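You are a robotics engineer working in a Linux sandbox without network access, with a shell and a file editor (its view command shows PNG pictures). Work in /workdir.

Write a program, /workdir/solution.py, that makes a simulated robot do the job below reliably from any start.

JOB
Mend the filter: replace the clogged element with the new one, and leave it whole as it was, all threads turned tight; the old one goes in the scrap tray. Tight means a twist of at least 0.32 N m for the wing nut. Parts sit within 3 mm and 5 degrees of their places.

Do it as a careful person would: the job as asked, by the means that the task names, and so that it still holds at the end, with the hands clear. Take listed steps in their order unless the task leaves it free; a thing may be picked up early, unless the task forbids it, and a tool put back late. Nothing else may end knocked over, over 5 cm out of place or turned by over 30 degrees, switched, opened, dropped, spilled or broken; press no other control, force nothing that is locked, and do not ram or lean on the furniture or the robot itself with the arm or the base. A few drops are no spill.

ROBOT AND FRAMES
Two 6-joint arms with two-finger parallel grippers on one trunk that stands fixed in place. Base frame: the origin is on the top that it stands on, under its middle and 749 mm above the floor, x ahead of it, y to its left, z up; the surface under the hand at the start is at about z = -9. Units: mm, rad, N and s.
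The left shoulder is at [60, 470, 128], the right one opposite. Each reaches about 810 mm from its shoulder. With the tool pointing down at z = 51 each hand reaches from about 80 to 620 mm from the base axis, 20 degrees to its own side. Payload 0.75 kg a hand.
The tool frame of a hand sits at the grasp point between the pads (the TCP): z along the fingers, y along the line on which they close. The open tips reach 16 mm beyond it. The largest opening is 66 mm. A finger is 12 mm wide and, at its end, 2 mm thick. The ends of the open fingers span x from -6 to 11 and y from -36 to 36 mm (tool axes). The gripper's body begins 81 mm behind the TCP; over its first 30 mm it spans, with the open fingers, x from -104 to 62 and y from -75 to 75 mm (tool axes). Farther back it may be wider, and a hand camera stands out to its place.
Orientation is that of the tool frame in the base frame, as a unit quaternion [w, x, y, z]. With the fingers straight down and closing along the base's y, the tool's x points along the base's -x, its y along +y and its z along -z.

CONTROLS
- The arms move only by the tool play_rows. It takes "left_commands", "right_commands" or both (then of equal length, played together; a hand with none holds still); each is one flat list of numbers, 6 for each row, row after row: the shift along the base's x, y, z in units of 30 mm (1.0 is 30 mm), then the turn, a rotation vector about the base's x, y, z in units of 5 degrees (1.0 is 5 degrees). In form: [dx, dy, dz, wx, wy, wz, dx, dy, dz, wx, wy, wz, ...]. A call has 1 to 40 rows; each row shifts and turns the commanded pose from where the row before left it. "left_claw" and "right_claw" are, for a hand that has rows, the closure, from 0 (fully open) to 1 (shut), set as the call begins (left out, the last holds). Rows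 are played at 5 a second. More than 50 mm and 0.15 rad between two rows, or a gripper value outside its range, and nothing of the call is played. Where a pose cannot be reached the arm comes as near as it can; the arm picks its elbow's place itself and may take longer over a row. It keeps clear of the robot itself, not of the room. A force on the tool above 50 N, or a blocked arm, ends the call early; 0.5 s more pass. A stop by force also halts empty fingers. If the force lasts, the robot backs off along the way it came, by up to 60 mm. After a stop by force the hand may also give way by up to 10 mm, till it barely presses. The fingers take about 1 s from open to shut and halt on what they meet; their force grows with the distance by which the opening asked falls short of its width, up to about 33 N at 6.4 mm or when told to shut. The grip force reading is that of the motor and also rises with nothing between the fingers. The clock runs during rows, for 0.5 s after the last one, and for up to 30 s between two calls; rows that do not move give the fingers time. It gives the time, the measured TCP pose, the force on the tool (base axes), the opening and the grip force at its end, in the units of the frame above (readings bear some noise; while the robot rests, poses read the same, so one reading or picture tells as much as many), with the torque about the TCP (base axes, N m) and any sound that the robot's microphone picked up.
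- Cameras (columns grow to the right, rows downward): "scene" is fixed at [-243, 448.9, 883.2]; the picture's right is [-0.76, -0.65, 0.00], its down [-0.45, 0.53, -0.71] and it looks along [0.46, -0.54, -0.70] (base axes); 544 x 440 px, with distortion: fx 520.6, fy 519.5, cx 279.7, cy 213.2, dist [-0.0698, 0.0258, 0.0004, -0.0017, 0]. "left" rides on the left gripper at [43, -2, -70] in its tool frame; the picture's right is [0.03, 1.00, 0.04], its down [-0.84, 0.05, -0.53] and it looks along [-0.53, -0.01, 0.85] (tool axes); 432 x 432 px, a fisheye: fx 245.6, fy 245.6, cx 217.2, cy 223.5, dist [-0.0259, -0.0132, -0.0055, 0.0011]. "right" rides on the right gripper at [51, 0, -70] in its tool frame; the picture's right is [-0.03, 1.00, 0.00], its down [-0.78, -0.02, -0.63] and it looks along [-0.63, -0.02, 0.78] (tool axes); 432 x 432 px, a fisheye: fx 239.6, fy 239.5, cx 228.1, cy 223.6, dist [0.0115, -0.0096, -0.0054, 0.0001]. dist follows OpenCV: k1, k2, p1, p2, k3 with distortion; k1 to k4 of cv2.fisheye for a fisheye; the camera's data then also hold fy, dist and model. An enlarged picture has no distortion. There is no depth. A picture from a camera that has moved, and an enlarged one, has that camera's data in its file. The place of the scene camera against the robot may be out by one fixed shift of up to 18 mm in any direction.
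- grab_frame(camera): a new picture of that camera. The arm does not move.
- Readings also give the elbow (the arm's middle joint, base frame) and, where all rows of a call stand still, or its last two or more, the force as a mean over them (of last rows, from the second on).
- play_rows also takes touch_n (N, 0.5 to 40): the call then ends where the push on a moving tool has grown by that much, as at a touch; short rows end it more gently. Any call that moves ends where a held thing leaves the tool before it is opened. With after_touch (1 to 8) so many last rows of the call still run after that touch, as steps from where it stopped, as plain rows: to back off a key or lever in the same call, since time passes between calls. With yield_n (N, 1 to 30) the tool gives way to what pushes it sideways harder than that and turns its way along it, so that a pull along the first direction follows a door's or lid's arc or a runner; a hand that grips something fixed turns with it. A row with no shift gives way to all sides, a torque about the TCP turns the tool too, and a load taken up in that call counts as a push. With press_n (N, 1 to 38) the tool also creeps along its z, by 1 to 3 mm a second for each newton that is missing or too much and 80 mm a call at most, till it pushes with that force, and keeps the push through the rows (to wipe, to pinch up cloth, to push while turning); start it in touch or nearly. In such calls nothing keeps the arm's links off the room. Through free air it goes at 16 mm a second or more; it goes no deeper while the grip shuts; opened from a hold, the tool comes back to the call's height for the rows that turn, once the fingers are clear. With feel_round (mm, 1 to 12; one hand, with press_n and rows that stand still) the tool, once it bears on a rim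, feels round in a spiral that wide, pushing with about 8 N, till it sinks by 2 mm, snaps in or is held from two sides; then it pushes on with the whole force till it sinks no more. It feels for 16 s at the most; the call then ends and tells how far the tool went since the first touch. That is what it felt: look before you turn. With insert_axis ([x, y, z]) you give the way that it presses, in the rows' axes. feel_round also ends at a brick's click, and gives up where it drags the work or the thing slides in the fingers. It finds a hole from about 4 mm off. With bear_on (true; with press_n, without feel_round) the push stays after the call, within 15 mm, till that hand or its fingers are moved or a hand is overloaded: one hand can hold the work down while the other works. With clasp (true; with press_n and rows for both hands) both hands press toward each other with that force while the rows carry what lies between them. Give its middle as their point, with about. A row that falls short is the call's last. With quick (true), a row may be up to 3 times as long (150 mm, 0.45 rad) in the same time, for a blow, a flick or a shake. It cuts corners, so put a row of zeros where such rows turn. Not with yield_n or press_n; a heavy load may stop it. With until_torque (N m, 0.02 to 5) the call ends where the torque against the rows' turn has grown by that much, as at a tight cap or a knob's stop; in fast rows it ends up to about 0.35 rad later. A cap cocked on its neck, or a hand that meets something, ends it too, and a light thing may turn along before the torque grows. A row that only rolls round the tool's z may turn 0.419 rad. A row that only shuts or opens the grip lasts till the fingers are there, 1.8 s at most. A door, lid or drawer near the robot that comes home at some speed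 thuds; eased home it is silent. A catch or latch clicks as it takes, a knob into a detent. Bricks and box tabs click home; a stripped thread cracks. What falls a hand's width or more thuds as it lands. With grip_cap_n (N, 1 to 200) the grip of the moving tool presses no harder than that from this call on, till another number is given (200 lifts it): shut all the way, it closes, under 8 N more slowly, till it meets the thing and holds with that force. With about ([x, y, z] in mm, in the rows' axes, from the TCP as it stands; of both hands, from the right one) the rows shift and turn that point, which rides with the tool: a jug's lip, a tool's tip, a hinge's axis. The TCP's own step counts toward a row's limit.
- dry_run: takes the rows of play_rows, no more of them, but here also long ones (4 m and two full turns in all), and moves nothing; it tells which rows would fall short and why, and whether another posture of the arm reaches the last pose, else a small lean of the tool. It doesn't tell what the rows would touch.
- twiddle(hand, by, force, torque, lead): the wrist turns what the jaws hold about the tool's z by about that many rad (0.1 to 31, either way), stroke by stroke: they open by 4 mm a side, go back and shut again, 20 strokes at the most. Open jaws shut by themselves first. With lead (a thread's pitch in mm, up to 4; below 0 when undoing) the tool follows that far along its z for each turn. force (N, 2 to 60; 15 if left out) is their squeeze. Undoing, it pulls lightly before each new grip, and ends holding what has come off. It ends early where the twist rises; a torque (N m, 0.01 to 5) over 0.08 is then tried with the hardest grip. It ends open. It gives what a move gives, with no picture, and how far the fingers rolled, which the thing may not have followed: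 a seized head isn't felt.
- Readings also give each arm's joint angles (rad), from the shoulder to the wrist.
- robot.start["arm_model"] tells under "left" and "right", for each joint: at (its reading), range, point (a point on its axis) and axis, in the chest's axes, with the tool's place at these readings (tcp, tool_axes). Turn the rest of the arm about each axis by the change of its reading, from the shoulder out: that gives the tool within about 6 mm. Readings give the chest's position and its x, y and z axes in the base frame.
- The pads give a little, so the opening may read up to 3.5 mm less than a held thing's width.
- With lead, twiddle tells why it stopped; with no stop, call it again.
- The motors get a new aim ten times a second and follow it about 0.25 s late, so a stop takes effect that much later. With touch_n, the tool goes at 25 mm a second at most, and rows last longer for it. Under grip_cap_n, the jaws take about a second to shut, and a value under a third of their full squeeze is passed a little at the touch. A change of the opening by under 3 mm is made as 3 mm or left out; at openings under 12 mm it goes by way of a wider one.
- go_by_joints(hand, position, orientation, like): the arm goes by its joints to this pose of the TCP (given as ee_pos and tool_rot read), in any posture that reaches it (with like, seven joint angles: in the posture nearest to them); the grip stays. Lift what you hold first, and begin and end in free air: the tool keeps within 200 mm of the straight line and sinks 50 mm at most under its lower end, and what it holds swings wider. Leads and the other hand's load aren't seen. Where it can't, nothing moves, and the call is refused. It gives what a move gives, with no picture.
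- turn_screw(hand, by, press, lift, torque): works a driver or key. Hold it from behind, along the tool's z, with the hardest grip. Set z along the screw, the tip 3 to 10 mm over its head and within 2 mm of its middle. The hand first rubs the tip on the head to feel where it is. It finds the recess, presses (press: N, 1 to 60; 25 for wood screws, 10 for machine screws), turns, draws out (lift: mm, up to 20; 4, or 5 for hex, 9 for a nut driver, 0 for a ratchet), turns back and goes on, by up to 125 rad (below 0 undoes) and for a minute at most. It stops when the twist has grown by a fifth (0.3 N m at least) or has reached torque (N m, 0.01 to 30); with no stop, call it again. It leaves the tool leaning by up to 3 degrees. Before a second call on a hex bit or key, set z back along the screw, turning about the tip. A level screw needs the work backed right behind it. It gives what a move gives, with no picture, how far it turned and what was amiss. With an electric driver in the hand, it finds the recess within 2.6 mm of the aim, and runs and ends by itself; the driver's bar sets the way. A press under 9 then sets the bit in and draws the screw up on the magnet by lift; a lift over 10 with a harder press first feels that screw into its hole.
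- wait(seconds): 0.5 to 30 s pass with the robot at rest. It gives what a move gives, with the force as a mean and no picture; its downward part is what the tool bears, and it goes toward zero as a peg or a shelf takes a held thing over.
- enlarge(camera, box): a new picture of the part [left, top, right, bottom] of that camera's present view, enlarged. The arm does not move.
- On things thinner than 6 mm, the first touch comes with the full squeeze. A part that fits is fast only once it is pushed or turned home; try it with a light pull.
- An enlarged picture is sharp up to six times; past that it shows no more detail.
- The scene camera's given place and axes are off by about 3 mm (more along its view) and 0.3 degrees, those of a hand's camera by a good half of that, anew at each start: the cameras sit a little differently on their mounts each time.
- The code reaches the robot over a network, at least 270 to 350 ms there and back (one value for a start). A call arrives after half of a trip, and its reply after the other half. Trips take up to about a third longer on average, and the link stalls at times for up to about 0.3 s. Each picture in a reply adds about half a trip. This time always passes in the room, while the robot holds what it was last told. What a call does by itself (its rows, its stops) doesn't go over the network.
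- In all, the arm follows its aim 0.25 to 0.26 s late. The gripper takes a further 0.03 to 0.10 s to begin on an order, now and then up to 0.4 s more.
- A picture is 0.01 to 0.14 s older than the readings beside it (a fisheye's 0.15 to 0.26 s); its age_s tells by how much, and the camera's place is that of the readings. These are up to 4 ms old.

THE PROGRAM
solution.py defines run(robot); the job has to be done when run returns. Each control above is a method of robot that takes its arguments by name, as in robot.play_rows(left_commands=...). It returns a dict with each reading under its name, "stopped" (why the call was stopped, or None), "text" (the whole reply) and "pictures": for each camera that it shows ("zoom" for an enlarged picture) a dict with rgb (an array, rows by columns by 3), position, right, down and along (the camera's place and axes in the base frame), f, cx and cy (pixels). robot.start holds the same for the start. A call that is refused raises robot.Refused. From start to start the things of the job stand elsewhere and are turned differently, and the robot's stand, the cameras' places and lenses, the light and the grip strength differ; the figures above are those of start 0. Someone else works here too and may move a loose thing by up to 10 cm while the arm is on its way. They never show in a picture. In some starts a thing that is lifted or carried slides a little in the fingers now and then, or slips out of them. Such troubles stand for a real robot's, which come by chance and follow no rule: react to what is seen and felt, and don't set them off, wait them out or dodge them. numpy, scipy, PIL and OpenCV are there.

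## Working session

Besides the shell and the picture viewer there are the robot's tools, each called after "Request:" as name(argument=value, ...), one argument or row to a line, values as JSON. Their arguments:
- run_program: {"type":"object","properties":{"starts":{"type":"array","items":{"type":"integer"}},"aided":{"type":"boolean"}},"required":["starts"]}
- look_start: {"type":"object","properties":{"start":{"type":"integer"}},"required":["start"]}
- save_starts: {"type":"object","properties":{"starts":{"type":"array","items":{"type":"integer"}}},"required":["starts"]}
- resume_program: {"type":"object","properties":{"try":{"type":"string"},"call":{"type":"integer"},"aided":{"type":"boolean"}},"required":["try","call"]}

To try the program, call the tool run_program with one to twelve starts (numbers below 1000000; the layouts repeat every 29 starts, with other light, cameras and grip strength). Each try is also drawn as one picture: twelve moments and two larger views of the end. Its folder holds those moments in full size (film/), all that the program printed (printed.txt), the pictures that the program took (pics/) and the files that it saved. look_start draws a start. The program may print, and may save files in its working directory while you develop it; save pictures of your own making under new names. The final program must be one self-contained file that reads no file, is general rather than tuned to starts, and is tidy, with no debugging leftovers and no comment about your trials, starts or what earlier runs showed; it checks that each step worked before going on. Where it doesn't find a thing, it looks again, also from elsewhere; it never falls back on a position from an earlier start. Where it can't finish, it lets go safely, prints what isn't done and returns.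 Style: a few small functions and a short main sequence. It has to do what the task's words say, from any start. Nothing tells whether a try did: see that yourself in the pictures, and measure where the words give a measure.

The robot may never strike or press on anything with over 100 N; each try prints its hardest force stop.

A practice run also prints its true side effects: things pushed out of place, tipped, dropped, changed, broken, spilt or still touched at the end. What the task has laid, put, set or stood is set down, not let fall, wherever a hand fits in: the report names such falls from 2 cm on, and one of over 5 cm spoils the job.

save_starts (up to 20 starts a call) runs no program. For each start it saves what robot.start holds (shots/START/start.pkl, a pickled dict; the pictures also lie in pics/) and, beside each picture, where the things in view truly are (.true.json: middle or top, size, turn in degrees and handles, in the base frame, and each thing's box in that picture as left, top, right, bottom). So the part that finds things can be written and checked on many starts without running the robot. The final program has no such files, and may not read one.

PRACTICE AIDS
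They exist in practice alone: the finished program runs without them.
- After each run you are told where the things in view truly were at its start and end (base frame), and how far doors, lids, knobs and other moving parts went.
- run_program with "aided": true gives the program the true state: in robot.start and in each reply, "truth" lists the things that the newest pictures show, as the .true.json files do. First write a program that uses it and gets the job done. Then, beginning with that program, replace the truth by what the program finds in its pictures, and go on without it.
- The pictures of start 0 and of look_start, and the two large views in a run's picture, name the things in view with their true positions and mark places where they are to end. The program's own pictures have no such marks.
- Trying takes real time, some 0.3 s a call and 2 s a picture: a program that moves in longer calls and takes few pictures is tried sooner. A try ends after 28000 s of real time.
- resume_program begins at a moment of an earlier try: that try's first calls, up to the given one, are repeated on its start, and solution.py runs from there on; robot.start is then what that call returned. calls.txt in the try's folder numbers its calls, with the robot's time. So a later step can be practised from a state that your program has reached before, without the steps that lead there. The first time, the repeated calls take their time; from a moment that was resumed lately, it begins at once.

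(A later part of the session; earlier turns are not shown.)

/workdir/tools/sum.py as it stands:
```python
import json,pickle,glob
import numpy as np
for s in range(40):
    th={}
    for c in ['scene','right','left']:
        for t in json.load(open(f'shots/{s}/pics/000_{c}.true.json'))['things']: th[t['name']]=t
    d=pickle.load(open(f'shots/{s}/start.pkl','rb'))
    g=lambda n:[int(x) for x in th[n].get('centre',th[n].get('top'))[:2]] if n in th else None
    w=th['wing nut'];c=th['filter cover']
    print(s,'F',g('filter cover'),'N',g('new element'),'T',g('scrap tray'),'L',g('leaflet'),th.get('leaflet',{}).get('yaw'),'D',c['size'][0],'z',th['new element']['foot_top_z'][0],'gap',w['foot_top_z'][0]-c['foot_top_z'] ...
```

Request:
run_program(
  starts=[0],
  aided=true,
)

```text
start 0: the program ran to its end; ended at 7 s after 9 calls; force stops 0; side effects: none; picture: runs/003_start0/film.png
truly, at the start (base frame, mm): new element middle [213.0, -194.0, 21.0], turned -160.0 degrees; sight ring middle [311.0, -165.0, 104.0], turned -86.0 degrees; filter cover middle [311.0, -165.0, 125.0], turned -86.0 degrees; wing nut middle [311.0, -165.0, 148.0], turned 155.0 degrees; clogged element middle [311.0, -165.0, 59.0], turned -86.0 degrees; scrap tray top [182.0, 94.0, -5.0], turned -56.0 degrees; diesel filter box middle [606.0, 526.0, 26.0], turned -118.0 degrees
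truly, at the end (base frame, mm): new element middle [213.0, -194.0, 21.0], turned -160.0 degrees; sight ring middle [311.0, -165.0, 104.0], turned -86.0 degrees; filter cover middle [311.0, -165.0, 125.0], turned -86.0 degrees; wing nut middle [311.0, -165.0, 148.0], turned 155.0 degrees; clogged element middle [311.0, -165.0, 59.0], turned -86.0 degrees; scrap tray top [182.0, 94.0, -5.0], turned -56.0 degrees; leaflet middle [513.0, 5.0, 125.0], turned -84.0 degrees; scrap tray middle [182.0, 94.0, 8.0], turned -56.0 degrees; diesel filter box middle [606.0, 526.0, 26.0], turned -118.0 degrees
: 'filter cover', 'centre': [311.0, -165.0, 125.0], 'size': [61.0, 61.0, 15.0], 'yaw': -86.0, 'tilt': 0, 'foot_top_z': [117.0, 132.0]}, {'name': 'wing nut', 'centre': [311.0, -165.0, 148.0], 'size': [46.0, 20.0, 26.0], 'yaw': 155.0, 'tilt': 0, 'foot_top_z': [135.0, 161.0]}, {'name': 'clogged element', 'centre': [311.0, -165.0, 59.0], 'size': [61.0, 61.0, 61.0], 'yaw': -86.0, 'tilt': 0, 'foot_top_z': [29.0, 90.0]}, {'name': 'scrap tray', 'top': [182.0, 94.0, -5.0], 'size': [151.0, 131.0], 'yaw': -56.0}, {'name': 'leaflet', 'centre': [513.0, 5.0, 125.0], 'size': [425.0, 195.0, 269.0], 'yaw': -84.0, 'tilt': 0, 'foot_top_z': [-9.0, 259.0]}, {'name': 'scrap tray', 'centre': [182.0, 94.0, 8.0], 'size': [157.0, 138.0, 35.0], 'yaw': -56.0, 'tilt': 0, 'foot_top_z': [-9.0, 25.0]}, {'name': 'diesel filter box', 'centre': [606.0, 526.0, 26.0], 'size': [68.0, 68.0, 71.0], 'yaw': -118.0, 'tilt': 0, 'foot_top_z': [-9.0, 62.0]}]}
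{'stopped': None, 'text': 'right hand would fall short: row 1 (row 1: the arm is stretched; short by 413.0 mm and 0.0 rad; no clear posture reaches the last pose from here)', 'right hand would fall short': 'row 1 (row 1: the arm is stretched; short by 413.0 mm and 0.0 rad; no clear posture reaches the last pose from here)', 'truth': [{'name': 'new element', 'centre': [213.0, -194.0, 21.0], 'size': [61.0, 61.0, 61.0], 'yaw': -160.0, 'tilt': 0, 'foot_top_z': [-9.0, 52.0]}, {'name': 'sight ring', 'centre': [311.0, -165.0, 104.0], 'size': [61.0, 61.0, 27.0], 'yaw': -86.0, 'tilt': 0, 'foot_top_z': [90.0, 117.0]}, {'name': 'filter cover', 'centre': [311.0, -165.0, 125.0], 'size': [61.0, 61.0, 15.0], 'yaw': -86.0, 'tilt': 0, 'foot_top_z': [117.0, 132.0]}, {'name': 'wing nut', 'centre': [311.0, -165.0, 148.0], 'size': [46.0, 20.0, 26.0], 'yaw': 155.0, 'tilt': 0, 'foot_top_z': [135.0, 161.0]}, {'name': 'clogged element', 'centre': [311.0, -165.0, 59.0], 'size': [61.0, 61.0, 61.0], 'yaw': -86.0, 'tilt': 0, 'foot_top_z': [29.0, 90.0]}, {'name': 'scrap tray', 'top': [182.0, 94.0, -5.0], 'size': [151.0, 131.0], 'yaw': -56.0}, {'name': 'leaflet', 'centre': [513.0, 5.0, 125.0], 'size': [425.0, 195.0, 269.0], 'yaw': -84.0, 'tilt': 0, 'foot_top_z': [-9.0, 259.0]}, {'name': 'scrap tray', 'centre': [182.0, 94.0, 8.0], 'size': [157.0, 138.0, 35.0], 'yaw': -56.0, 'tilt': 0, 'foot_top_z': [-9.0, 25.0]}, {'name': 'diesel filter box', 'centre': [606.0, 526.0, 26.0], 'size': [68.0, 68.0, 71.0], 'yaw': -118.0, 'tilt': 0, 'foot_top_z': [-9.0, 62.0]}]}
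['Refused', 'start']
```

```bash
cd /workdir; ls -R runs/003_start0; cat runs/003_start0/calls.txt; sed "s/'truth.*//" runs/003_start0/printed.txt
```

```text
runs/003_start0:
calls.txt
film
film.png
pics
printed.txt
solution.py

runs/003_start0/film:
00_0s.png
01_0s.png
02_0s.png
03_6s.png
04_6s.png
05_6s.png
06_6s.png
07_6s.png
08_6s.png
09_7s.png
10_7s.png
11_7s.png

runs/003_start0/pics:
000_left.json
000_left.png
000_right.json
000_right.png
000_scene.json
000_scene.png
001_zoom.json
001_zoom.png
002_zoom.json
002_zoom.png
003_zoom.json
003_zoom.png
004_zoom.json
004_zoom.png
005_zoom.json
005_zoom.png
009_right.json
009_right.png
1 0.2 s enlarge
2 0.7 s enlarge
3 1.2 s enlarge
4 1.7 s enlarge
5 2.2 s enlarge
6 4.0 s play_rows
7 5.7 s play_rows
8 6.0 s grab_frame
9 6.5 s dry_run
{'stopped': None, 'text': '1.84 times; it has an f, cx and cy of its own', '1.84 times; it has an f, cx and cy of its own': '', 
{'zoom': {'position': array([-243. ,  448.9,  883.2]), 'right': array([-0.7598, -0.6502,  0.    ]), 'down': array([-0.4548,  0.5314, -0.7147]), 'along': array([ 0.4647, -0.543 , -0.6995]), 'f': 959.3, 'cx': 532.7, 'cy': 241.1, 'age_s': 0.118, 'rgb': (442, 544, 3)}}
{'zoom': {'position': array([ 240.2, -300.3,  412.6]), 'right': array([ 0.0312,  0.9995, -0.0105]), 'down': array([ 0.7866, -0.018 ,  0.6172]), 'along': array([ 0.6167, -0.0276, -0.7867]), 'f': 219.8, 'cx': -39.7, 'cy': 471.3, 'age_s': 0.226, 'rgb': (432, 432, 3)}}
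{'stopped': None, 'text': "time: 4.0\nleft_ee_pos: [300.0, 468.7, 336.8]\nleft_tool_rot: [-0.01, 0.0, 1.0, 0.001]\nleft_contact_force: [-1.3, -0.6, -2.1]\nleft_ft_torque: [0.03, -0.15, 0.04]\nleft_width: 66.0\nleft_gripper_force: 0.1\nleft_joint angles: [0.005, -0.318, 0.0, 1.531, -0.002, 1.948, 0.003]\nleft_elbow: [23.2, 470.0, 432.1]\nright_ee_pos: [289.8, -183.9, 340.2]\nright_tool_rot: [-0.006, -0.003, 1.0, -0.007]\nright_contact_force: [-5.1, -6.8, -8.9]\nright_ft_torque: [0.02, -0.13, 0.07]\nright_width: 66.0\nright_gripper_force: 0.1\nright_joint angles: [0.894, 0.126, 0.0, 1.028, 0.002, 2.007, 0.888]\nright_elbow: [120.0, -395.0, 417.8]\nright joints allow a turn about the tool's z of: [2.094, -3.84]\nchest position: [0.1, 0.2, 128.1]\nchest axes: [[1.0, 0.0, 0.0], [0.0, 1.0, 0.0], [0.0, 0.0, 1.0]]", 'time': 4.0, 'left_ee_pos': [300.0, 468.7, 336.8], 'left_tool_rot': [-0.01, 0.0, 1.0, 0.001], 'left_contact_force': [-1.3, -0.6, -2.1], 'left_ft_torque': [0.03, -0.15, 0.04], 'left_width': 66.0, 'left_gripper_force': 0.1, 'left_joint angles': [0.005, -0.318, 0.0, 1.531, -0.002, 1.948, 0.003], 'left_elbow': [23.2, 470.0, 432.1], 'right_ee_pos': [289.8, -183.9, 340.2], 'right_tool_rot': [-0.006, -0.003, 1.0, -0.007], 'right_contact_force': [-5.1, -6.8, -8.9], 'right_ft_torque': [0.02, -0.13, 0.07], 'right_width': 66.0, 'right_gripper_force': 0.1, 'right_joint angles': [0.894, 0.126, 0.0, 1.028, 0.002, 2.007, 0.888], 'right_elbow': [120.0, -395.0, 417.8], "right joints allow a turn about the tool's z of": [2.094, -3.84], 'chest position': [0.1, 0.2, 128.1], 'chest axes': [[1.0, 0.0, 0.0], [0.0, 1.0, 0.0], [0.0, 0.0, 1.0]], 
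[]
{'stopped': None, 'text': 'taken', 'taken': '', 
{'stopped': None, 'text': 'right hand would fall short: row 1 (row 1: the arm is stretched; short by 413.0 mm and 0.0 rad; no clear posture reaches the last pose from here)', 'right hand would fall short': 'row 1 (row 1: the arm is stretched; short by 413.0 mm and 0.0 rad; no clear posture reaches the last pose from here)', 
['Refused', 'start']
```

View /workdir/runs/003_start0/film.png

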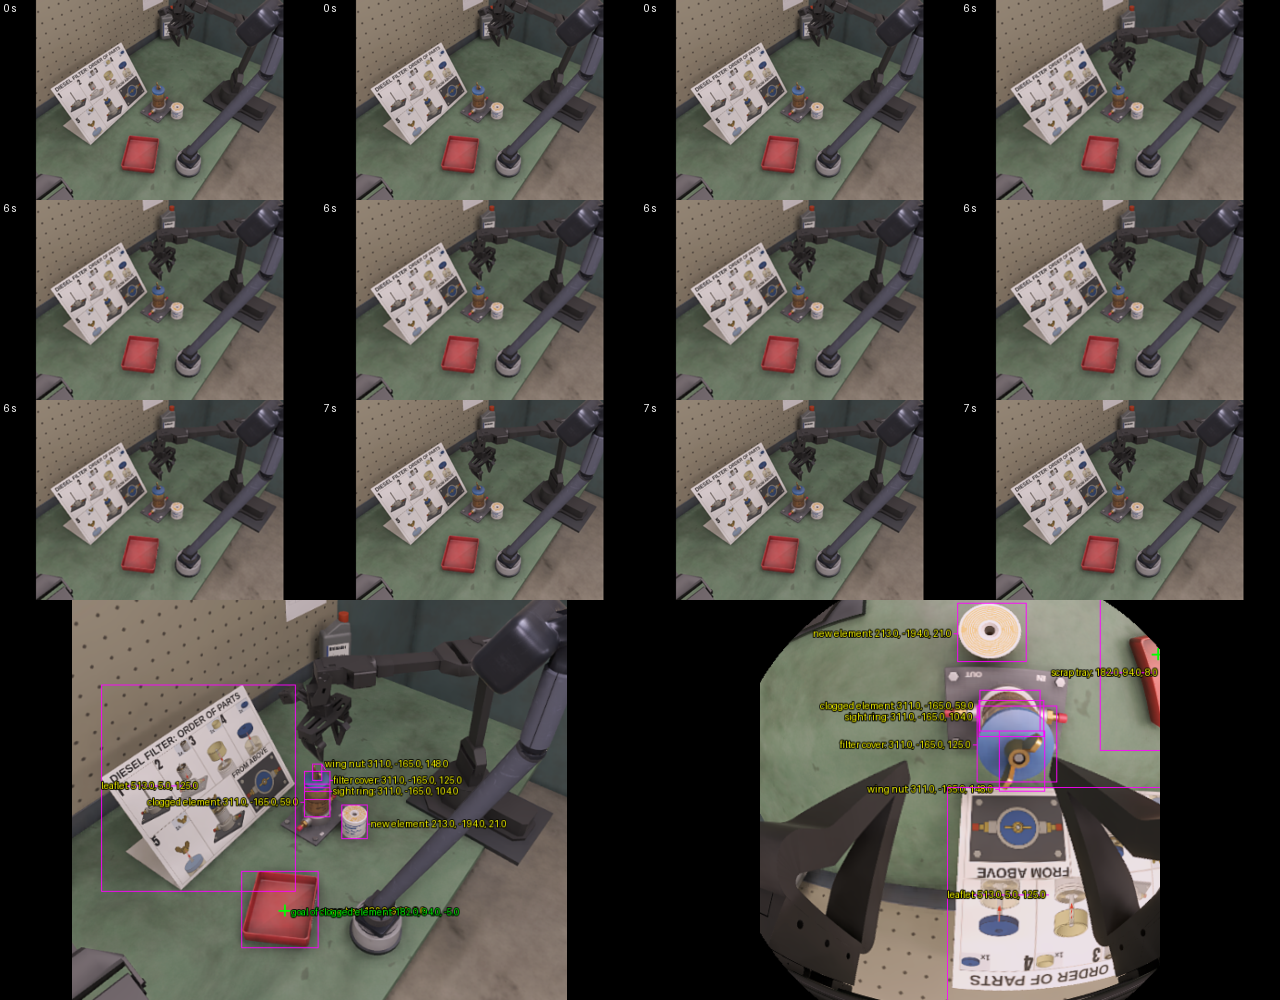

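```bash
cd /workdir; cat > tools/mont.py <<'E'
import sys
from PIL import Image,ImageDraw
out=sys.argv[1]; cols=int(sys.argv[2]); sc=float(sys.argv[3]); fs=sys.argv[4:]
ims=[Image.open(f).convert('RGB') for f in fs]
ims=[i.resize((int(i.width*sc),int(i.height*sc)),Image.LANCZOS) for i in ims]
w=max(i.width for i in ims);h=max(i.height for i in ims)
W=Image.new('RGB',(w*cols,h*((len(ims)+cols-1)//cols)))
for k,(i,f) in enumerate(zip(ims,fs)):
    ImageDraw.Draw(i).text((3,3),'/'.join(f.split('/')[-3:]).replace('pics/',''),fill=(255,255,0))
    W.paste(i,(w*(k%cols),h*(k//cols)))
W.save(out)
E
python3 tools/mont.py v/m.png 3 1.1 runs/003_start0/pics/*zoom.png runs/003_start0/pics/009_right.png
```

```text
(no output)
```

View /workdir/v/m.png

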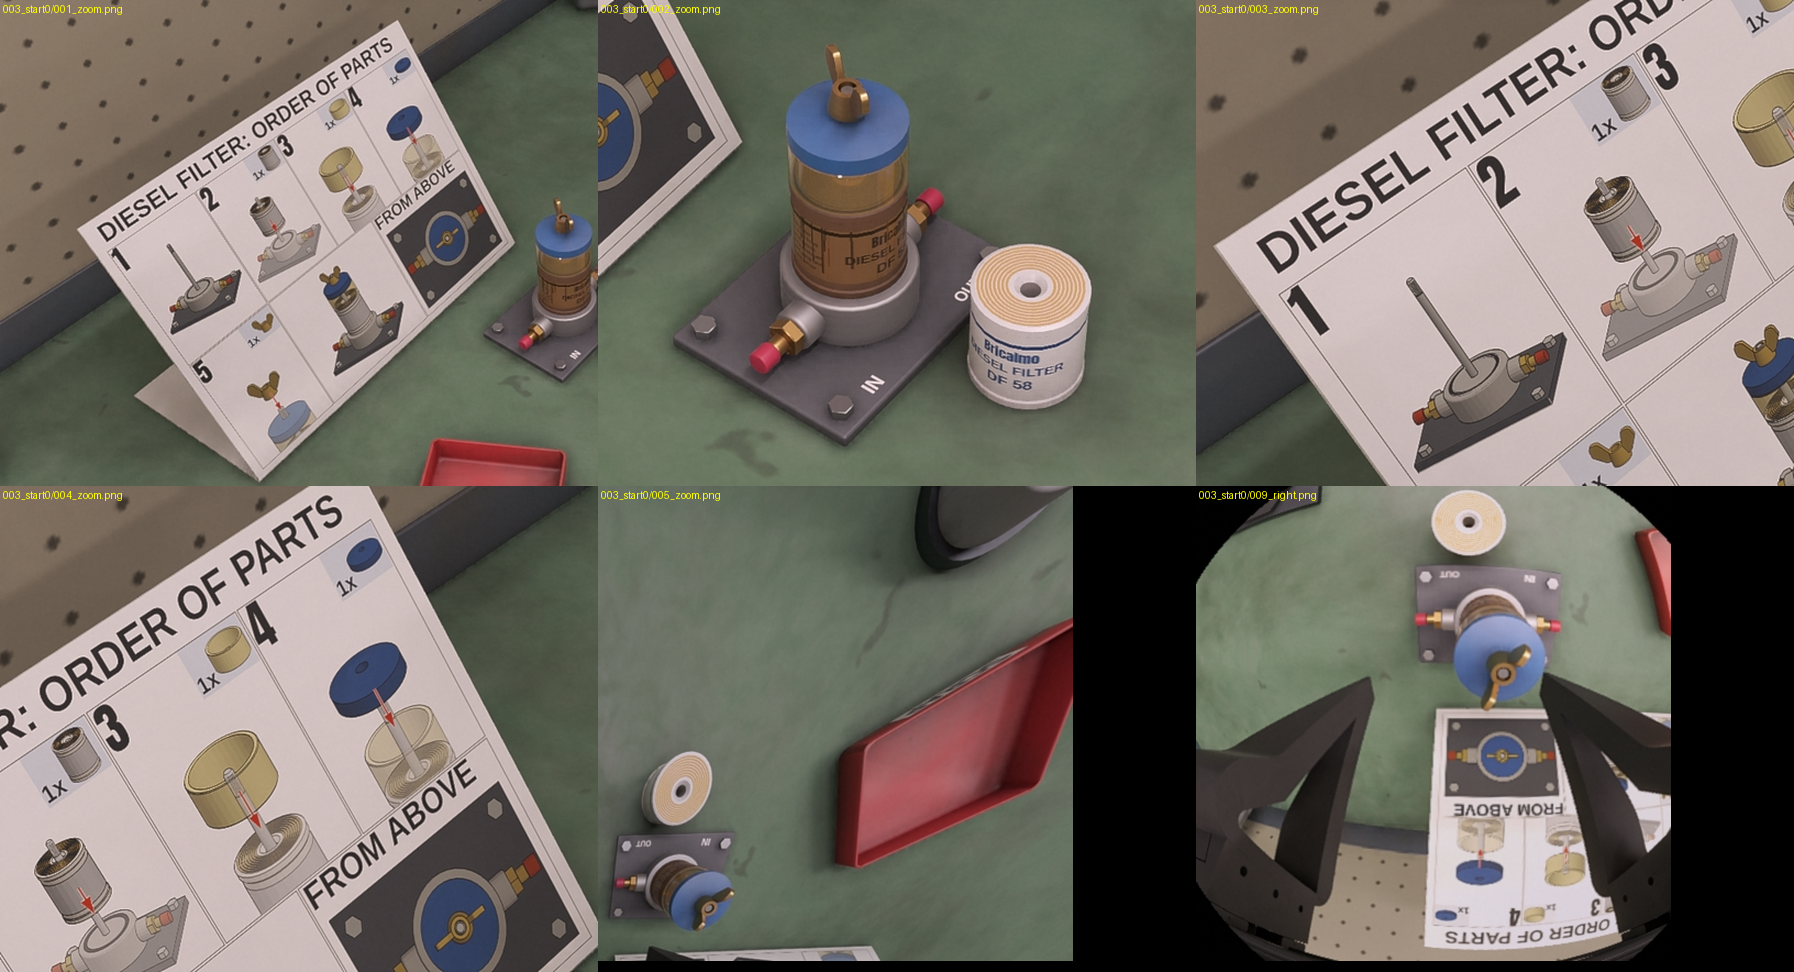

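```bash
cd /workdir
cat > solution.py <<'E'
import numpy as np, pickle, os, time
from scipy.spatial.transform import Rotation as Rot
def run(robot):
    print(os.getcwd())
    def p(tag,r):
        print(tag,r['time'],r['right_ee_pos'],r['right_tool_rot'],r['right_contact_force'],r['right_ft_torque'],r['right_joint angles'],r['right_width'],r['right_gripper_force'],r['stopped'])
    def mv(d,n=1,w=(0,0,0),**k):
        r=robot.play_rows(right_commands=(list(np.array(d)/30/n)+list(np.array(w)/5/n))*n,**k); p(str((d,w,k)),r); return r
    p('start',robot.start)
    mv((0,120,0),4)
    for i in range(3): mv((0,0,0))
    mv((0,0,-100),4)
    for i in range(2): mv((0,0,0))
    for ax in range(3):
        for sg in (1,-1):
            for i in range(8):
                d=[0,0,0];d[ax]=sg
                mv(tuple(d))
    for ax in range(3):
        for sg in (1,-1):
            for i in range(4):
                d=[0,0,0];d[ax]=sg*.5
                mv((0,0,0),1,tuple(d))
    for c in (.1,.3,.5,.9,1,0):
        mv((0,0,0),1,right_claw=c)
        robot.grab_frame(camera='right')
E
```

```text
(no output)
```

Request:
run_program(
  starts=[0],
)

```text
start 0: the program ran to its end; ended at 95 s after 91 calls; force stops 0; side effects: none; picture: runs/004_start0/film.png
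truly, at the start (base frame, mm): new element middle [213.0, -194.0, 21.0], turned -160.0 degrees; sight ring middle [311.0, -165.0, 104.0], turned -86.0 degrees; filter cover middle [311.0, -165.0, 125.0], turned -86.0 degrees; wing nut middle [311.0, -165.0, 148.0], turned 155.0 degrees; clogged element middle [311.0, -165.0, 59.0], turned -86.0 degrees; scrap tray top [182.0, 94.0, -5.0], turned -56.0 degrees; diesel filter box middle [606.0, 526.0, 26.0], turned -118.0 degrees
truly, at the end (base frame, mm): new element middle [213.0, -194.0, 21.0], turned -160.0 degrees; sight ring middle [311.0, -165.0, 104.0], turned -86.0 degrees; filter cover middle [311.0, -165.0, 125.0], turned -86.0 degrees; wing nut middle [311.0, -165.0, 148.0], turned 155.0 degrees; clogged element middle [311.0, -165.0, 59.0], turned -86.0 degrees; scrap tray top [182.0, 94.0, -5.0], turned -56.0 degrees; leaflet middle [513.0, 5.0, 125.0], turned -84.0 degrees; scrap tray middle [182.0, 94.0, 8.0], turned -56.0 degrees; diesel filter box middle [606.0, 526.0, 26.0], turned -118.0 degrees
87] 66.0 0.1 None
((0, 0, 0), (0, 0, 0.5), {}) 76.9 [291.6, -182.7, 237.6] [-0.008, -0.005, 1.0, -0.01] [6.8, 7.4, 3.9] [0.01, 0.11, -0.13] [0.892, 0.049, 0.0, 1.48, 0.002, 1.637, 0.881] 66.0 0.0 None
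((0, 0, 0), (0, 0, 0.5), {}) 77.9 [291.5, -182.4, 237.2] [-0.009, -0.009, 1.0, -0.009] [5.7, 6.6, 2.7] [-0.14, -0.02, -0.1] [0.892, 0.049, 0.0, 1.482, 0.002, 1.635, 0.874] 66.0 0.1 None
((0, 0, 0), (0, 0, 0.5), {}) 78.9 [291.5, -182.7, 237.2] [-0.008, -0.012, 1.0, -0.01] [2.3, 2.4, -0.4] [0.16, -0.01, -0.08] [0.894, 0.049, 0.0, 1.482, 0.0, 1.637, 0.867] 66.0 0.0 None
((0, 0, 0), (0, 0, -0.5), {}) 80.0 [291.3, -182.5, 237.2] [-0.008, -0.012, 1.0, -0.01] [3.3, 2.9, 0.1] [0.0, -0.09, 0.05] [0.894, 0.049, 0.0, 1.482, 0.002, 1.637, 0.867] 66.0 0.1 None
((0, 0, 0), (0, 0, -0.5), {}) 81.0 [291.3, -182.5, 237.2] [-0.009, -0.012, 1.0, -0.01] [2.2, 1.9, -1.3] [0.02, -0.08, 0.06] [0.894, 0.049, 0.0, 1.482, 0.002, 1.637, 0.867] 66.0 0.0 None
((0, 0, 0), (0, 0, -0.5), {}) 82.1 [291.1, -182.5, 237.2] [-0.009, -0.007, 1.0, -0.01] [2.7, 2.4, -0.5] [-0.03, -0.1, 0.09] [0.894, 0.049, 0.0, 1.482, 0.002, 1.637, 0.88] 66.0 0.0 None
((0, 0, 0), (0, 0, -0.5), {}) 83.1 [291.1, -182.6, 237.2] [-0.008, -0.002, 1.0, -0.01] [3.9, 1.4, -0.6] [0.14, -0.02, 0.07] [0.894, 0.049, 0.0, 1.482, 0.0, 1.639, 0.888] 66.0 0.1 None
((0, 0, 0), (0, 0, 0), {'right_claw': 0.1}) 84.3 [290.7, -182.5, 237.3] [-0.009, -0.002, 1.0, -0.01] [3.0, 3.2, -0.4] [-0.02, -0.1, 0.01] [0.894, 0.049, 0.0, 1.482, 0.002, 1.637, 0.888] 59.0 0.1 None
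((0, 0, 0), (0, 0, 0), {'right_claw': 0.3}) 86.1 [290.8, -182.7, 237.3] [-0.008, -0.002, 1.0, -0.01] [2.7, 1.2, -0.7] [0.12, -0.02, 0.09] [0.894, 0.049, 0.0, 1.482, -0.002, 1.639, 0.888] 46.0 0.0 None
((0, 0, 0), (0, 0, 0), {'right_claw': 0.5}) 87.8 [290.5, -182.5, 237.3] [-0.009, -0.003, 1.0, -0.01] [2.7, 3.6, 0.3] [-0.02, -0.09, 0.06] [0.894, 0.049, 0.0, 1.482, 0.0, 1.639, 0.888] 33.0 0.0 None
((0, 0, 0), (0, 0, 0), {'right_claw': 0.9}) 89.8 [290.3, -182.3, 237.3] [-0.009, -0.003, 1.0, -0.01] [2.7, 4.0, 0.4] [0.02, -0.11, 0.02] [0.894, 0.049, 0.0, 1.482, 0.002, 1.639, 0.888] 6.0 0.0 None
((0, 0, 0), (0, 0, 0), {'right_claw': 1}) 91.5 [290.4, -182.6, 237.3] [-0.009, -0.003, 1.0, -0.01] [2.6, 1.6, -1.1] [0.15, 0.02, 0.12] [0.895, 0.049, 0.0, 1.482, 0.0, 1.639, 0.888] 0.0 25.9 None
((0, 0, 0), (0, 0, 0), {'right_claw': 0}) 93.8 [290.4, -182.9, 237.3] [-0.009, -0.003, 1.0, -0.011] [0.1, -0.1, -2.3] [0.15, -0.02, 0.11] [0.895, 0.049, 0.0, 1.482, 0.0, 1.641, 0.888] 65.5 0.1 None
```

```bash
cd /workdir; d=$(ls -d runs/*|tail -1); cat $d/printed.txt | sed 's/, /,/g; s/None//; s/{}//; s/66.0 0.1//'
```

```text
/workdir/runs/004_start0
start 0.0 [290.3,-302.0,342.5] [-0.007,-0.001,1.0,-0.005] [0.4,0.1,0.0] [-0.03,0.02,-0.01] [0.63,-0.168,0.0,1.37,0.002,1.957,0.628]  
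((0,120,0),(0,0,0),) 1.5 [289.7,-184.0,340.1] [-0.006,-0.003,1.0,-0.007] [-5.2,-6.7,-8.8] [0.01,-0.13,0.07] [0.894,0.124,0.0,1.03,0.002,2.007,0.888]  
((0,0,0),(0,0,0),) 2.5 [290.1,-183.4,340.5] [-0.005,-0.002,1.0,-0.007] [-5.2,-8.0,-7.1] [0.08,-0.12,0.08] [0.894,0.129,0.0,1.021,0.002,2.009,0.89] 66.0 0.0 
((0,0,0),(0,0,0),) 3.6 [290.1,-183.4,340.5] [-0.005,-0.002,1.0,-0.007] [-4.9,-8.0,-7.0] [0.08,-0.11,0.04] [0.894,0.129,0.0,1.021,0.002,2.009,0.89]  
((0,0,0),(0,0,0),) 4.6 [290.1,-183.4,340.5] [-0.005,-0.002,1.0,-0.007] [-5.0,-7.5,-7.9] [0.06,-0.1,0.05] [0.894,0.129,0.0,1.021,0.002,2.009,0.89] 66.0 0.0 
((0,0,-100),(0,0,0),) 6.3 [291.8,-181.4,238.0] [-0.01,-0.001,1.0,-0.01] [6.4,6.4,3.4] [-0.1,0.03,0.09] [0.894,0.056,0.0,1.47,0.002,1.646,0.89] 66.0 0.0 
((0,0,0),(0,0,0),) 7.3 [291.6,-181.4,237.7] [-0.009,-0.001,1.0,-0.01] [6.9,7.2,3.0] [-0.09,0.05,0.14] [0.894,0.054,0.0,1.473,0.002,1.642,0.89]  
((0,0,0),(0,0,0),) 8.3 [291.6,-181.4,237.7] [-0.009,-0.001,1.0,-0.01] [6.9,7.1,3.4] [-0.12,0.02,0.11] [0.894,0.054,0.0,1.473,0.002,1.642,0.89]  
((1,0,0),(0,0,0),) 9.4 [291.3,-181.6,237.2] [-0.009,-0.001,1.0,-0.01] [4.2,4.5,1.4] [-0.04,-0.01,-0.02] [0.894,0.052,0.0,1.477,0.002,1.639,0.89]  
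((1,0,0),(0,0,0),) 10.4 [291.3,-181.7,237.2] [-0.009,-0.001,1.0,-0.01] [2.2,1.9,-0.2] [0.03,-0.05,-0.05] [0.894,0.052,0.0,1.477,0.002,1.639,0.89]  
((1,0,0),(0,0,0),) 11.4 [291.3,-181.7,237.2] [-0.009,-0.001,1.0,-0.01] [0.8,3.1,0.2] [0.03,-0.05,-0.05] [0.894,0.052,0.0,1.477,0.002,1.639,0.89]  
((1,0,0),(0,0,0),) 12.5 [291.6,-181.9,237.2] [-0.009,-0.001,1.0,-0.01] [-1.0,0.0,-2.3] [0.04,-0.09,-0.13] [0.892,0.052,0.0,1.477,0.002,1.639,0.89] 66.0 0.0 
((1,0,0),(0,0,0),) 13.5 [292.1,-182.3,236.9] [-0.009,-0.001,1.0,-0.009] [-3.3,-2.7,-4.1] [0.1,-0.1,-0.13] [0.892,0.052,0.0,1.477,0.002,1.639,0.888] 66.0 0.0 
((1,0,0),(0,0,0),) 14.5 [292.5,-182.5,237.3] [-0.009,-0.001,1.0,-0.009] [-4.6,-2.7,-4.4] [0.09,-0.11,-0.12] [0.89,0.052,0.0,1.475,0.002,1.641,0.887] 66.0 0.0 
((1,0,0),(0,0,0),) 15.6 [293.5,-182.9,238.2] [-0.008,-0.001,1.0,-0.009] [-4.5,-4.1,-4.6] [0.0,-0.04,-0.12] [0.888,0.052,0.0,1.473,0.002,1.639,0.885] 66.0 0.0 
((1,0,0),(0,0,0),) 16.6 [294.0,-183.2,238.3] [-0.008,-0.001,1.0,-0.009] [-5.0,-3.6,-3.3] [0.0,0.0,-0.08] [0.887,0.052,0.0,1.473,0.002,1.639,0.883]  
((-1,0,0),(0,0,0),) 17.6 [294.0,-183.2,238.3] [-0.008,-0.001,1.0,-0.009] [-4.0,-4.9,-3.7] [-0.06,0.01,-0.12] [0.887,0.052,0.0,1.473,0.002,1.639,0.883] 66.0 0.0 
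((-1,0,0),(0,0,0),) 18.7 [294.0,-183.2,238.3] [-0.008,-0.001,1.0,-0.009] [-3.3,-1.9,-2.3] [-0.05,0.0,-0.07] [0.887,0.052,0.0,1.473,0.002,1.639,0.883] 66.0 0.0 
((-1,0,0),(0,0,0),) 19.7 [294.0,-183.1,238.3] [-0.008,-0.001,1.0,-0.009] [0.0,-0.8,0.4] [-0.1,0.03,-0.03] [0.887,0.052,0.0,1.473,0.002,1.641,0.883] 66.0 0.0 
((-1,0,0),(0,0,0),) 20.8 [294.0,-183.1,238.3] [-0.008,-0.001,1.0,-0.009] [0.4,0.3,-1.3] [0.05,-0.08,0.06] [0.887,0.052,0.0,1.473,0.002,1.641,0.883]  
((-1,0,0),(0,0,0),) 21.8 [294.0,-183.1,238.3] [-0.008,-0.001,1.0,-0.009] [2.5,3.2,0.1] [0.02,-0.06,0.01] [0.887,0.052,0.0,1.473,0.002,1.641,0.883] 66.0 0.0 
((-1,0,0),(0,0,0),) 22.8 [293.9,-183.0,238.3] [-0.008,-0.001,1.0,-0.009] [2.2,2.1,1.0] [0.0,-0.06,0.09] [0.887,0.052,0.0,1.473,0.002,1.641,0.883] 66.0 0.0 
((-1,0,0),(0,0,0),) 23.9 [293.7,-182.8,238.3] [-0.008,-0.001,1.0,-0.009] [5.7,4.9,2.4] [0.01,-0.02,0.08] [0.887,0.052,0.0,1.473,0.002,1.641,0.885] 66.0 0.0 
((-1,0,0),(0,0,0),) 24.9 [292.9,-182.8,237.8] [-0.009,-0.001,1.0,-0.01] [6.0,7.3,3.3] [-0.05,0.04,0.14] [0.888,0.052,0.0,1.475,0.002,1.641,0.885]  
((0,1,0),(0,0,0),) 25.9 [291.8,-182.0,237.6] [-0.008,-0.002,1.0,-0.01] [6.4,6.3,3.4] [-0.09,0.04,0.13] [0.892,0.052,0.0,1.477,0.002,1.639,0.888]  
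((0,1,0),(0,0,0),) 27.0 [291.7,-182.0,237.6] [-0.008,-0.001,1.0,-0.01] [2.7,0.8,-0.3] [0.06,-0.11,0.1] [0.892,0.052,0.0,1.477,0.002,1.639,0.888] 66.0 0.0 
((0,1,0),(0,0,0),) 28.0 [291.2,-181.4,237.7] [-0.008,-0.001,1.0,-0.01] [1.9,0.0,-0.6] [-0.08,0.02,0.1] [0.895,0.052,0.0,1.477,0.002,1.639,0.892]  
((0,1,0),(0,0,0),) 29.1 [290.7,-181.0,237.6] [-0.008,-0.001,1.0,-0.01] [-2.0,-3.0,-2.9] [0.0,-0.03,0.13] [0.897,0.052,0.0,1.477,0.002,1.639,0.894]  
((0,1,0),(0,0,0),) 30.1 [290.4,-180.7,237.7] [-0.008,-0.001,1.0,-0.01] [-1.0,-2.6,-2.3] [0.0,-0.04,0.09] [0.897,0.052,0.0,1.477,0.002,1.639,0.895]  
((0,1,0),(0,0,0),) 31.1 [290.5,-180.1,238.5] [-0.007,-0.001,1.0,-0.008] [-3.0,-4.5,-3.7] [0.08,-0.09,0.12] [0.899,0.052,0.0,1.471,0.002,1.639,0.895] 66.0 0.0 
((0,1,0),(0,0,0),) 32.1 [289.6,-178.7,239.6] [-0.006,-0.001,1.0,-0.007] [-4.9,-7.9,-3.9] [0.07,-0.11,0.11] [0.902,0.052,0.0,1.47,0.002,1.639,0.899] 66.0 0.0 
((0,1,0),(0,0,0),) 33.2 [289.6,-178.7,239.6] [-0.006,-0.001,1.0,-0.007] [-4.2,-7.6,-4.3] [0.07,-0.09,0.1] [0.902,0.052,0.0,1.47,0.002,1.639,0.899] 66.0 0.2 
((0,-1,0),(0,0,0),) 34.2 [289.6,-178.7,239.6] [-0.006,-0.001,1.0,-0.007] [-3.8,-6.5,-4.7] [0.1,-0.07,0.09] [0.902,0.052,0.0,1.47,0.002,1.639,0.899] 66.0 0.0 
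((0,-1,0),(0,0,0),) 35.3 [289.6,-178.7,239.6] [-0.006,-0.001,1.0,-0.007] [-1.8,-2.7,-2.7] [-0.02,-0.02,0.08] [0.902,0.052,0.0,1.47,0.002,1.641,0.899] 66.0 0.0 
((0,-1,0),(0,0,0),) 36.3 [289.6,-178.7,239.6] [-0.006,-0.001,1.0,-0.007] [-0.8,-2.2,-1.9] [0.04,-0.02,0.05] [0.902,0.052,0.0,1.47,0.002,1.641,0.899]  
((0,-1,0),(0,0,0),) 37.3 [289.6,-178.7,239.7] [-0.006,-0.001,1.0,-0.007] [1.9,1.7,0.7] [-0.06,-0.02,-0.04] [0.902,0.052,0.0,1.47,0.002,1.641,0.899]  
((0,-1,0),(0,0,0),) 38.4 [289.5,-178.8,239.5] [-0.006,-0.001,1.0,-0.008] [3.4,4.5,2.1] [-0.09,0.02,-0.05] [0.902,0.052,0.0,1.47,0.002,1.641,0.899] 66.0 0.0 
((0,-1,0),(0,0,0),) 39.4 [289.5,-178.8,239.4] [-0.006,-0.001,1.0,-0.008] [2.9,4.7,1.7] [0.03,-0.05,-0.09] [0.902,0.052,0.0,1.47,0.002,1.641,0.899]  
((0,-1,0),(0,0,0),) 40.5 [289.5,-179.3,238.6] [-0.007,-0.001,1.0,-0.009] [5.2,6.1,3.3] [0.0,-0.01,-0.1] [0.902,0.052,0.0,1.473,0.002,1.641,0.899]  
((0,-1,0),(0,0,0),) 41.5 [289.6,-179.8,238.1] [-0.008,-0.001,1.0,-0.009] [4.9,7.3,2.2] [-0.04,0.01,-0.09] [0.901,0.052,0.0,1.475,0.002,1.641,0.899] 66.0 0.0 
((0,0,1),(0,0,0),) 42.5 [289.7,-180.2,238.0] [-0.008,-0.001,1.0,-0.009] [5.1,8.7,2.9] [-0.07,-0.03,-0.13] [0.901,0.052,0.0,1.475,0.002,1.641,0.897] 66.0 0.0 
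((0,0,1),(0,0,0),) 43.5 [289.5,-180.7,238.0] [-0.009,-0.001,1.0,-0.01] [1.5,4.1,-0.1] [0.04,-0.08,-0.13] [0.899,0.052,0.0,1.475,0.002,1.642,0.897]  
((0,0,1),(0,0,0),) 44.6 [289.2,-181.2,238.0] [-0.01,-0.001,1.0,-0.012] [1.4,2.7,-1.1] [0.07,-0.16,-0.06] [0.901,0.052,0.0,1.475,0.002,1.646,0.897]  
((0,0,1),(0,0,0),) 45.6 [288.7,-181.6,238.1] [-0.011,-0.001,1.0,-0.013] [0.1,-0.5,-4.6] [0.06,-0.09,-0.07] [0.901,0.052,0.0,1.475,0.002,1.649,0.897] 66.0 0.0 
((0,0,1),(0,0,0),) 46.7 [288.4,-182.0,239.1] [-0.011,-0.001,1.0,-0.014] [0.4,2.1,-3.6] [0.07,-0.11,-0.09] [0.901,0.052,0.0,1.471,0.002,1.655,0.897]  
((0,0,1),(0,0,0),) 47.7 [288.6,-182.0,240.2] [-0.011,-0.001,1.0,-0.014] [-0.9,-0.1,-4.0] [0.09,-0.1,-0.11] [0.901,0.052,0.0,1.468,0.002,1.658,0.897]  
((0,0,1),(0,0,0),) 48.7 [288.5,-181.8,241.6] [-0.011,-0.001,1.0,-0.013] [-1.8,-0.4,-4.5] [0.05,-0.11,-0.1] [0.901,0.052,0.0,1.463,0.002,1.662,0.897] 66.0 0.0 
((0,0,1),(0,0,0),) 49.8 [288.5,-181.8,241.9] [-0.011,-0.001,1.0,-0.013] [-0.8,0.3,-3.5] [0.06,-0.11,-0.09] [0.901,0.052,0.0,1.463,0.002,1.662,0.897] 66.0 0.0 
((0,0,-1),(0,0,0),) 50.8 [288.5,-181.7,242.0] [-0.011,-0.001,1.0,-0.013] [2.7,3.3,-0.3] [-0.06,0.07,-0.09] [0.901,0.052,0.0,1.463,0.002,1.662,0.897]  
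((0,0,-1),(0,0,0),) 51.9 [288.8,-181.4,242.0] [-0.011,-0.001,1.0,-0.012] [3.3,5.3,0.9] [-0.11,0.04,-0.07] [0.901,0.052,0.0,1.463,0.002,1.66,0.897]  
((0,0,-1),(0,0,0),) 52.9 [289.1,-181.0,241.8] [-0.01,-0.001,1.0,-0.011] [4.1,5.5,1.9] [-0.1,0.03,-0.06] [0.901,0.052,0.0,1.463,0.002,1.656,0.897]  
((0,0,-1),(0,0,0),) 53.9 [289.5,-180.6,241.7] [-0.009,-0.001,1.0,-0.011] [4.3,5.6,2.4] [-0.11,0.09,-0.11] [0.901,0.052,0.0,1.463,0.002,1.655,0.897]  
((0,0,-1),(0,0,0),) 55.0 [289.6,-180.6,240.9] [-0.009,-0.001,1.0,-0.01] [4.3,6.4,3.3] [-0.09,0.02,-0.07] [0.901,0.052,0.0,1.466,0.002,1.649,0.897] 66.0 0.0 
((0,0,-1),(0,0,0),) 56.0 [289.8,-180.3,239.7] [-0.008,-0.001,1.0,-0.01] [4.0,6.9,2.6] [-0.12,0.08,-0.07] [0.901,0.052,0.0,1.468,0.002,1.646,0.897]  
((0,0,-1),(0,0,0),) 57.1 [290.0,-180.1,239.2] [-0.008,-0.001,1.0,-0.01] [5.3,6.7,3.8] [-0.1,0.04,-0.07] [0.899,0.052,0.0,1.471,0.002,1.644,0.897]  
((0,0,-1),(0,0,0),) 58.1 [289.4,-180.7,237.4] [-0.009,-0.001,1.0,-0.011] [5.6,7.2,3.3] [-0.14,0.03,-0.12] [0.899,0.052,0.0,1.477,0.002,1.641,0.897] 66.0 0.0 
((0,0,0),(0.5,0,0),) 59.1 [289.6,-180.5,237.8] [-0.006,-0.001,1.0,-0.007] [5.2,8.4,3.9] [-0.13,0.02,-0.06] [0.901,0.047,0.0,1.48,0.002,1.634,0.897] 66.0 0.0 
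((0,0,0),(0.5,0,0),) 60.2 [290.1,-180.6,237.4] [-0.01,-0.001,1.0,-0.004] [5.4,7.2,3.9] [-0.13,0.03,-0.1] [0.892,0.047,0.0,1.484,0.012,1.63,0.89] 66.0 0.2 
((0,0,0),(0.5,0,0),) 61.2 [289.6,-181.0,237.4] [-0.009,-0.001,1.0,-0.001] [3.8,5.9,2.8] [-0.13,-0.01,-0.05] [0.892,0.04,0.0,1.491,0.014,1.623,0.89] 66.0 0.0 
((0,0,0),(0.5,0,0),) 62.2 [289.1,-180.5,237.6] [-0.01,-0.001,1.0,0.005] [4.4,8.2,3.6] [-0.14,-0.01,-0.12] [0.89,0.037,0.0,1.496,0.023,1.613,0.888]  
((0,0,0),(-0.5,0,0),) 63.3 [289.3,-180.8,237.6] [-0.009,-0.001,1.0,0.004] [3.4,4.2,0.3] [0.11,-0.04,-0.08] [0.89,0.037,0.0,1.497,0.021,1.614,0.888]  
((0,0,0),(-0.5,0,0),) 64.3 [289.2,-183.8,237.5] [-0.01,-0.001,1.0,-0.004] [-2.4,-2.2,-3.4] [0.14,-0.01,0.03] [0.89,0.037,0.0,1.497,0.012,1.627,0.888] 66.0 0.0 
((0,0,0),(-0.5,0,0),) 65.4 [289.3,-184.7,237.4] [-0.01,-0.001,1.0,-0.005] [-2.3,-4.2,-4.3] [0.13,-0.05,0.1] [0.89,0.037,0.0,1.496,0.009,1.63,0.888]  
((0,0,0),(-0.5,0,0),) 66.5 [289.6,-185.1,237.6] [-0.009,-0.001,1.0,-0.007] [-2.0,-4.3,-3.1] [0.13,-0.02,0.1] [0.89,0.037,0.0,1.496,0.005,1.632,0.888]  
((0,0,0),(0,0.5,0),) 67.5 [288.5,-185.3,240.0] [-0.011,-0.001,1.0,-0.008] [-3.8,-6.0,-5.4] [0.04,-0.11,0.03] [0.892,0.037,0.0,1.487,0.007,1.642,0.888] 66.0 0.0 
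((0,0,0),(0,0.5,0),) 68.6 [287.8,-184.5,240.2] [-0.015,-0.001,1.0,-0.01] [-4.8,-5.7,-4.1] [0.02,-0.12,-0.07] [0.89,0.042,0.0,1.478,0.012,1.655,0.888]  
((0,0,0),(0,0.5,0),) 69.6 [287.4,-183.7,239.8] [-0.017,-0.001,1.0,-0.01] [-5.9,-4.9,-3.8] [0.03,-0.11,-0.05] [0.89,0.045,0.0,1.477,0.016,1.655,0.888] 66.0 0.0 
((0,0,0),(0,0.5,0),) 70.7 [286.6,-183.4,239.9] [-0.021,-0.002,1.0,-0.008] [-3.8,-4.3,-3.5] [0.06,-0.11,-0.09] [0.89,0.047,0.0,1.475,0.023,1.66,0.887]  
((0,0,0),(0,-0.5,0),) 71.7 [287.1,-183.0,240.3] [-0.021,-0.002,1.0,-0.007] [-2.0,-2.6,-2.0] [-0.04,0.14,-0.03] [0.888,0.049,0.0,1.471,0.024,1.66,0.887] 66.0 0.0 
((0,0,0),(0,-0.5,0),) 72.7 [288.7,-184.0,240.1] [-0.017,-0.001,1.0,-0.011] [-0.9,-2.3,-1.1] [-0.05,0.11,0.02] [0.888,0.049,0.0,1.471,0.014,1.658,0.887] 66.0 0.0 
((0,0,0),(0,-0.5,0),) 73.8 [291.1,-182.6,240.4] [-0.011,-0.001,1.0,-0.007] [4.7,2.9,3.1] [-0.03,0.13,0.11] [0.888,0.049,0.0,1.471,0.009,1.646,0.887] 66.0 0.0 
((0,0,0),(0,-0.5,0),) 74.8 [291.7,-182.5,239.1] [-0.01,-0.001,1.0,-0.007] [5.1,5.6,2.1] [-0.04,0.16,0.14] [0.888,0.049,0.0,1.475,0.007,1.641,0.887] 66.0 0.0 
((0,0,0),(0,0,0.5),) 75.8 [291.7,-182.6,237.8] [-0.009,-0.002,1.0,-0.008] [6.7,6.6,2.9] [-0.07,0.14,-0.03] [0.89,0.049,0.0,1.478,0.003,1.637,0.887]  
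((0,0,0),(0,0,0.5),) 76.9 [291.6,-182.7,237.6] [-0.008,-0.005,1.0,-0.01] [6.8,7.4,3.9] [0.01,0.11,-0.13] [0.892,0.049,0.0,1.48,0.002,1.637,0.881] 66.0 0.0 
((0,0,0),(0,0,0.5),) 77.9 [291.5,-182.4,237.2] [-0.009,-0.009,1.0,-0.009] [5.7,6.6,2.7] [-0.14,-0.02,-0.1] [0.892,0.049,0.0,1.482,0.002,1.635,0.874]  
((0,0,0),(0,0,0.5),) 78.9 [291.5,-182.7,237.2] [-0.008,-0.012,1.0,-0.01] [2.3,2.4,-0.4] [0.16,-0.01,-0.08] [0.894,0.049,0.0,1.482,0.0,1.637,0.867] 66.0 0.0 
((0,0,0),(0,0,-0.5),) 80.0 [291.3,-182.5,237.2] [-0.008,-0.012,1.0,-0.01] [3.3,2.9,0.1] [0.0,-0.09,0.05] [0.894,0.049,0.0,1.482,0.002,1.637,0.867]  
((0,0,0),(0,0,-0.5),) 81.0 [291.3,-182.5,237.2] [-0.009,-0.012,1.0,-0.01] [2.2,1.9,-1.3] [0.02,-0.08,0.06] [0.894,0.049,0.0,1.482,0.002,1.637,0.867] 66.0 0.0 
((0,0,0),(0,0,-0.5),) 82.1 [291.1,-182.5,237.2] [-0.009,-0.007,1.0,-0.01] [2.7,2.4,-0.5] [-0.03,-0.1,0.09] [0.894,0.049,0.0,1.482,0.002,1.637,0.88] 66.0 0.0 
((0,0,0),(0,0,-0.5),) 83.1 [291.1,-182.6,237.2] [-0.008,-0.002,1.0,-0.01] [3.9,1.4,-0.6] [0.14,-0.02,0.07] [0.894,0.049,0.0,1.482,0.0,1.639,0.888]  
((0,0,0),(0,0,0),{'right_claw': 0.1}) 84.3 [290.7,-182.5,237.3] [-0.009,-0.002,1.0,-0.01] [3.0,3.2,-0.4] [-0.02,-0.1,0.01] [0.894,0.049,0.0,1.482,0.002,1.637,0.888] 59.0 0.1 
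((0,0,0),(0,0,0),{'right_claw': 0.3}) 86.1 [290.8,-182.7,237.3] [-0.008,-0.002,1.0,-0.01] [2.7,1.2,-0.7] [0.12,-0.02,0.09] [0.894,0.049,0.0,1.482,-0.002,1.639,0.888] 46.0 0.0 
((0,0,0),(0,0,0),{'right_claw': 0.5}) 87.8 [290.5,-182.5,237.3] [-0.009,-0.003,1.0,-0.01] [2.7,3.6,0.3] [-0.02,-0.09,0.06] [0.894,0.049,0.0,1.482,0.0,1.639,0.888] 33.0 0.0 
((0,0,0),(0,0,0),{'right_claw': 0.9}) 89.8 [290.3,-182.3,237.3] [-0.009,-0.003,1.0,-0.01] [2.7,4.0,0.4] [0.02,-0.11,0.02] [0.894,0.049,0.0,1.482,0.002,1.639,0.888] 6.0 0.0 
((0,0,0),(0,0,0),{'right_claw': 1}) 91.5 [290.4,-182.6,237.3] [-0.009,-0.003,1.0,-0.01] [2.6,1.6,-1.1] [0.15,0.02,0.12] [0.895,0.049,0.0,1.482,0.0,1.639,0.888] 0.0 25.9 
((0,0,0),(0,0,0),{'right_claw': 0}) 93.8 [290.4,-182.9,237.3] [-0.009,-0.003,1.0,-0.011] [0.1,-0.1,-2.3] [0.15,-0.02,0.11] [0.895,0.049,0.0,1.482,0.0,1.641,0.888] 65.5 0.1 
```

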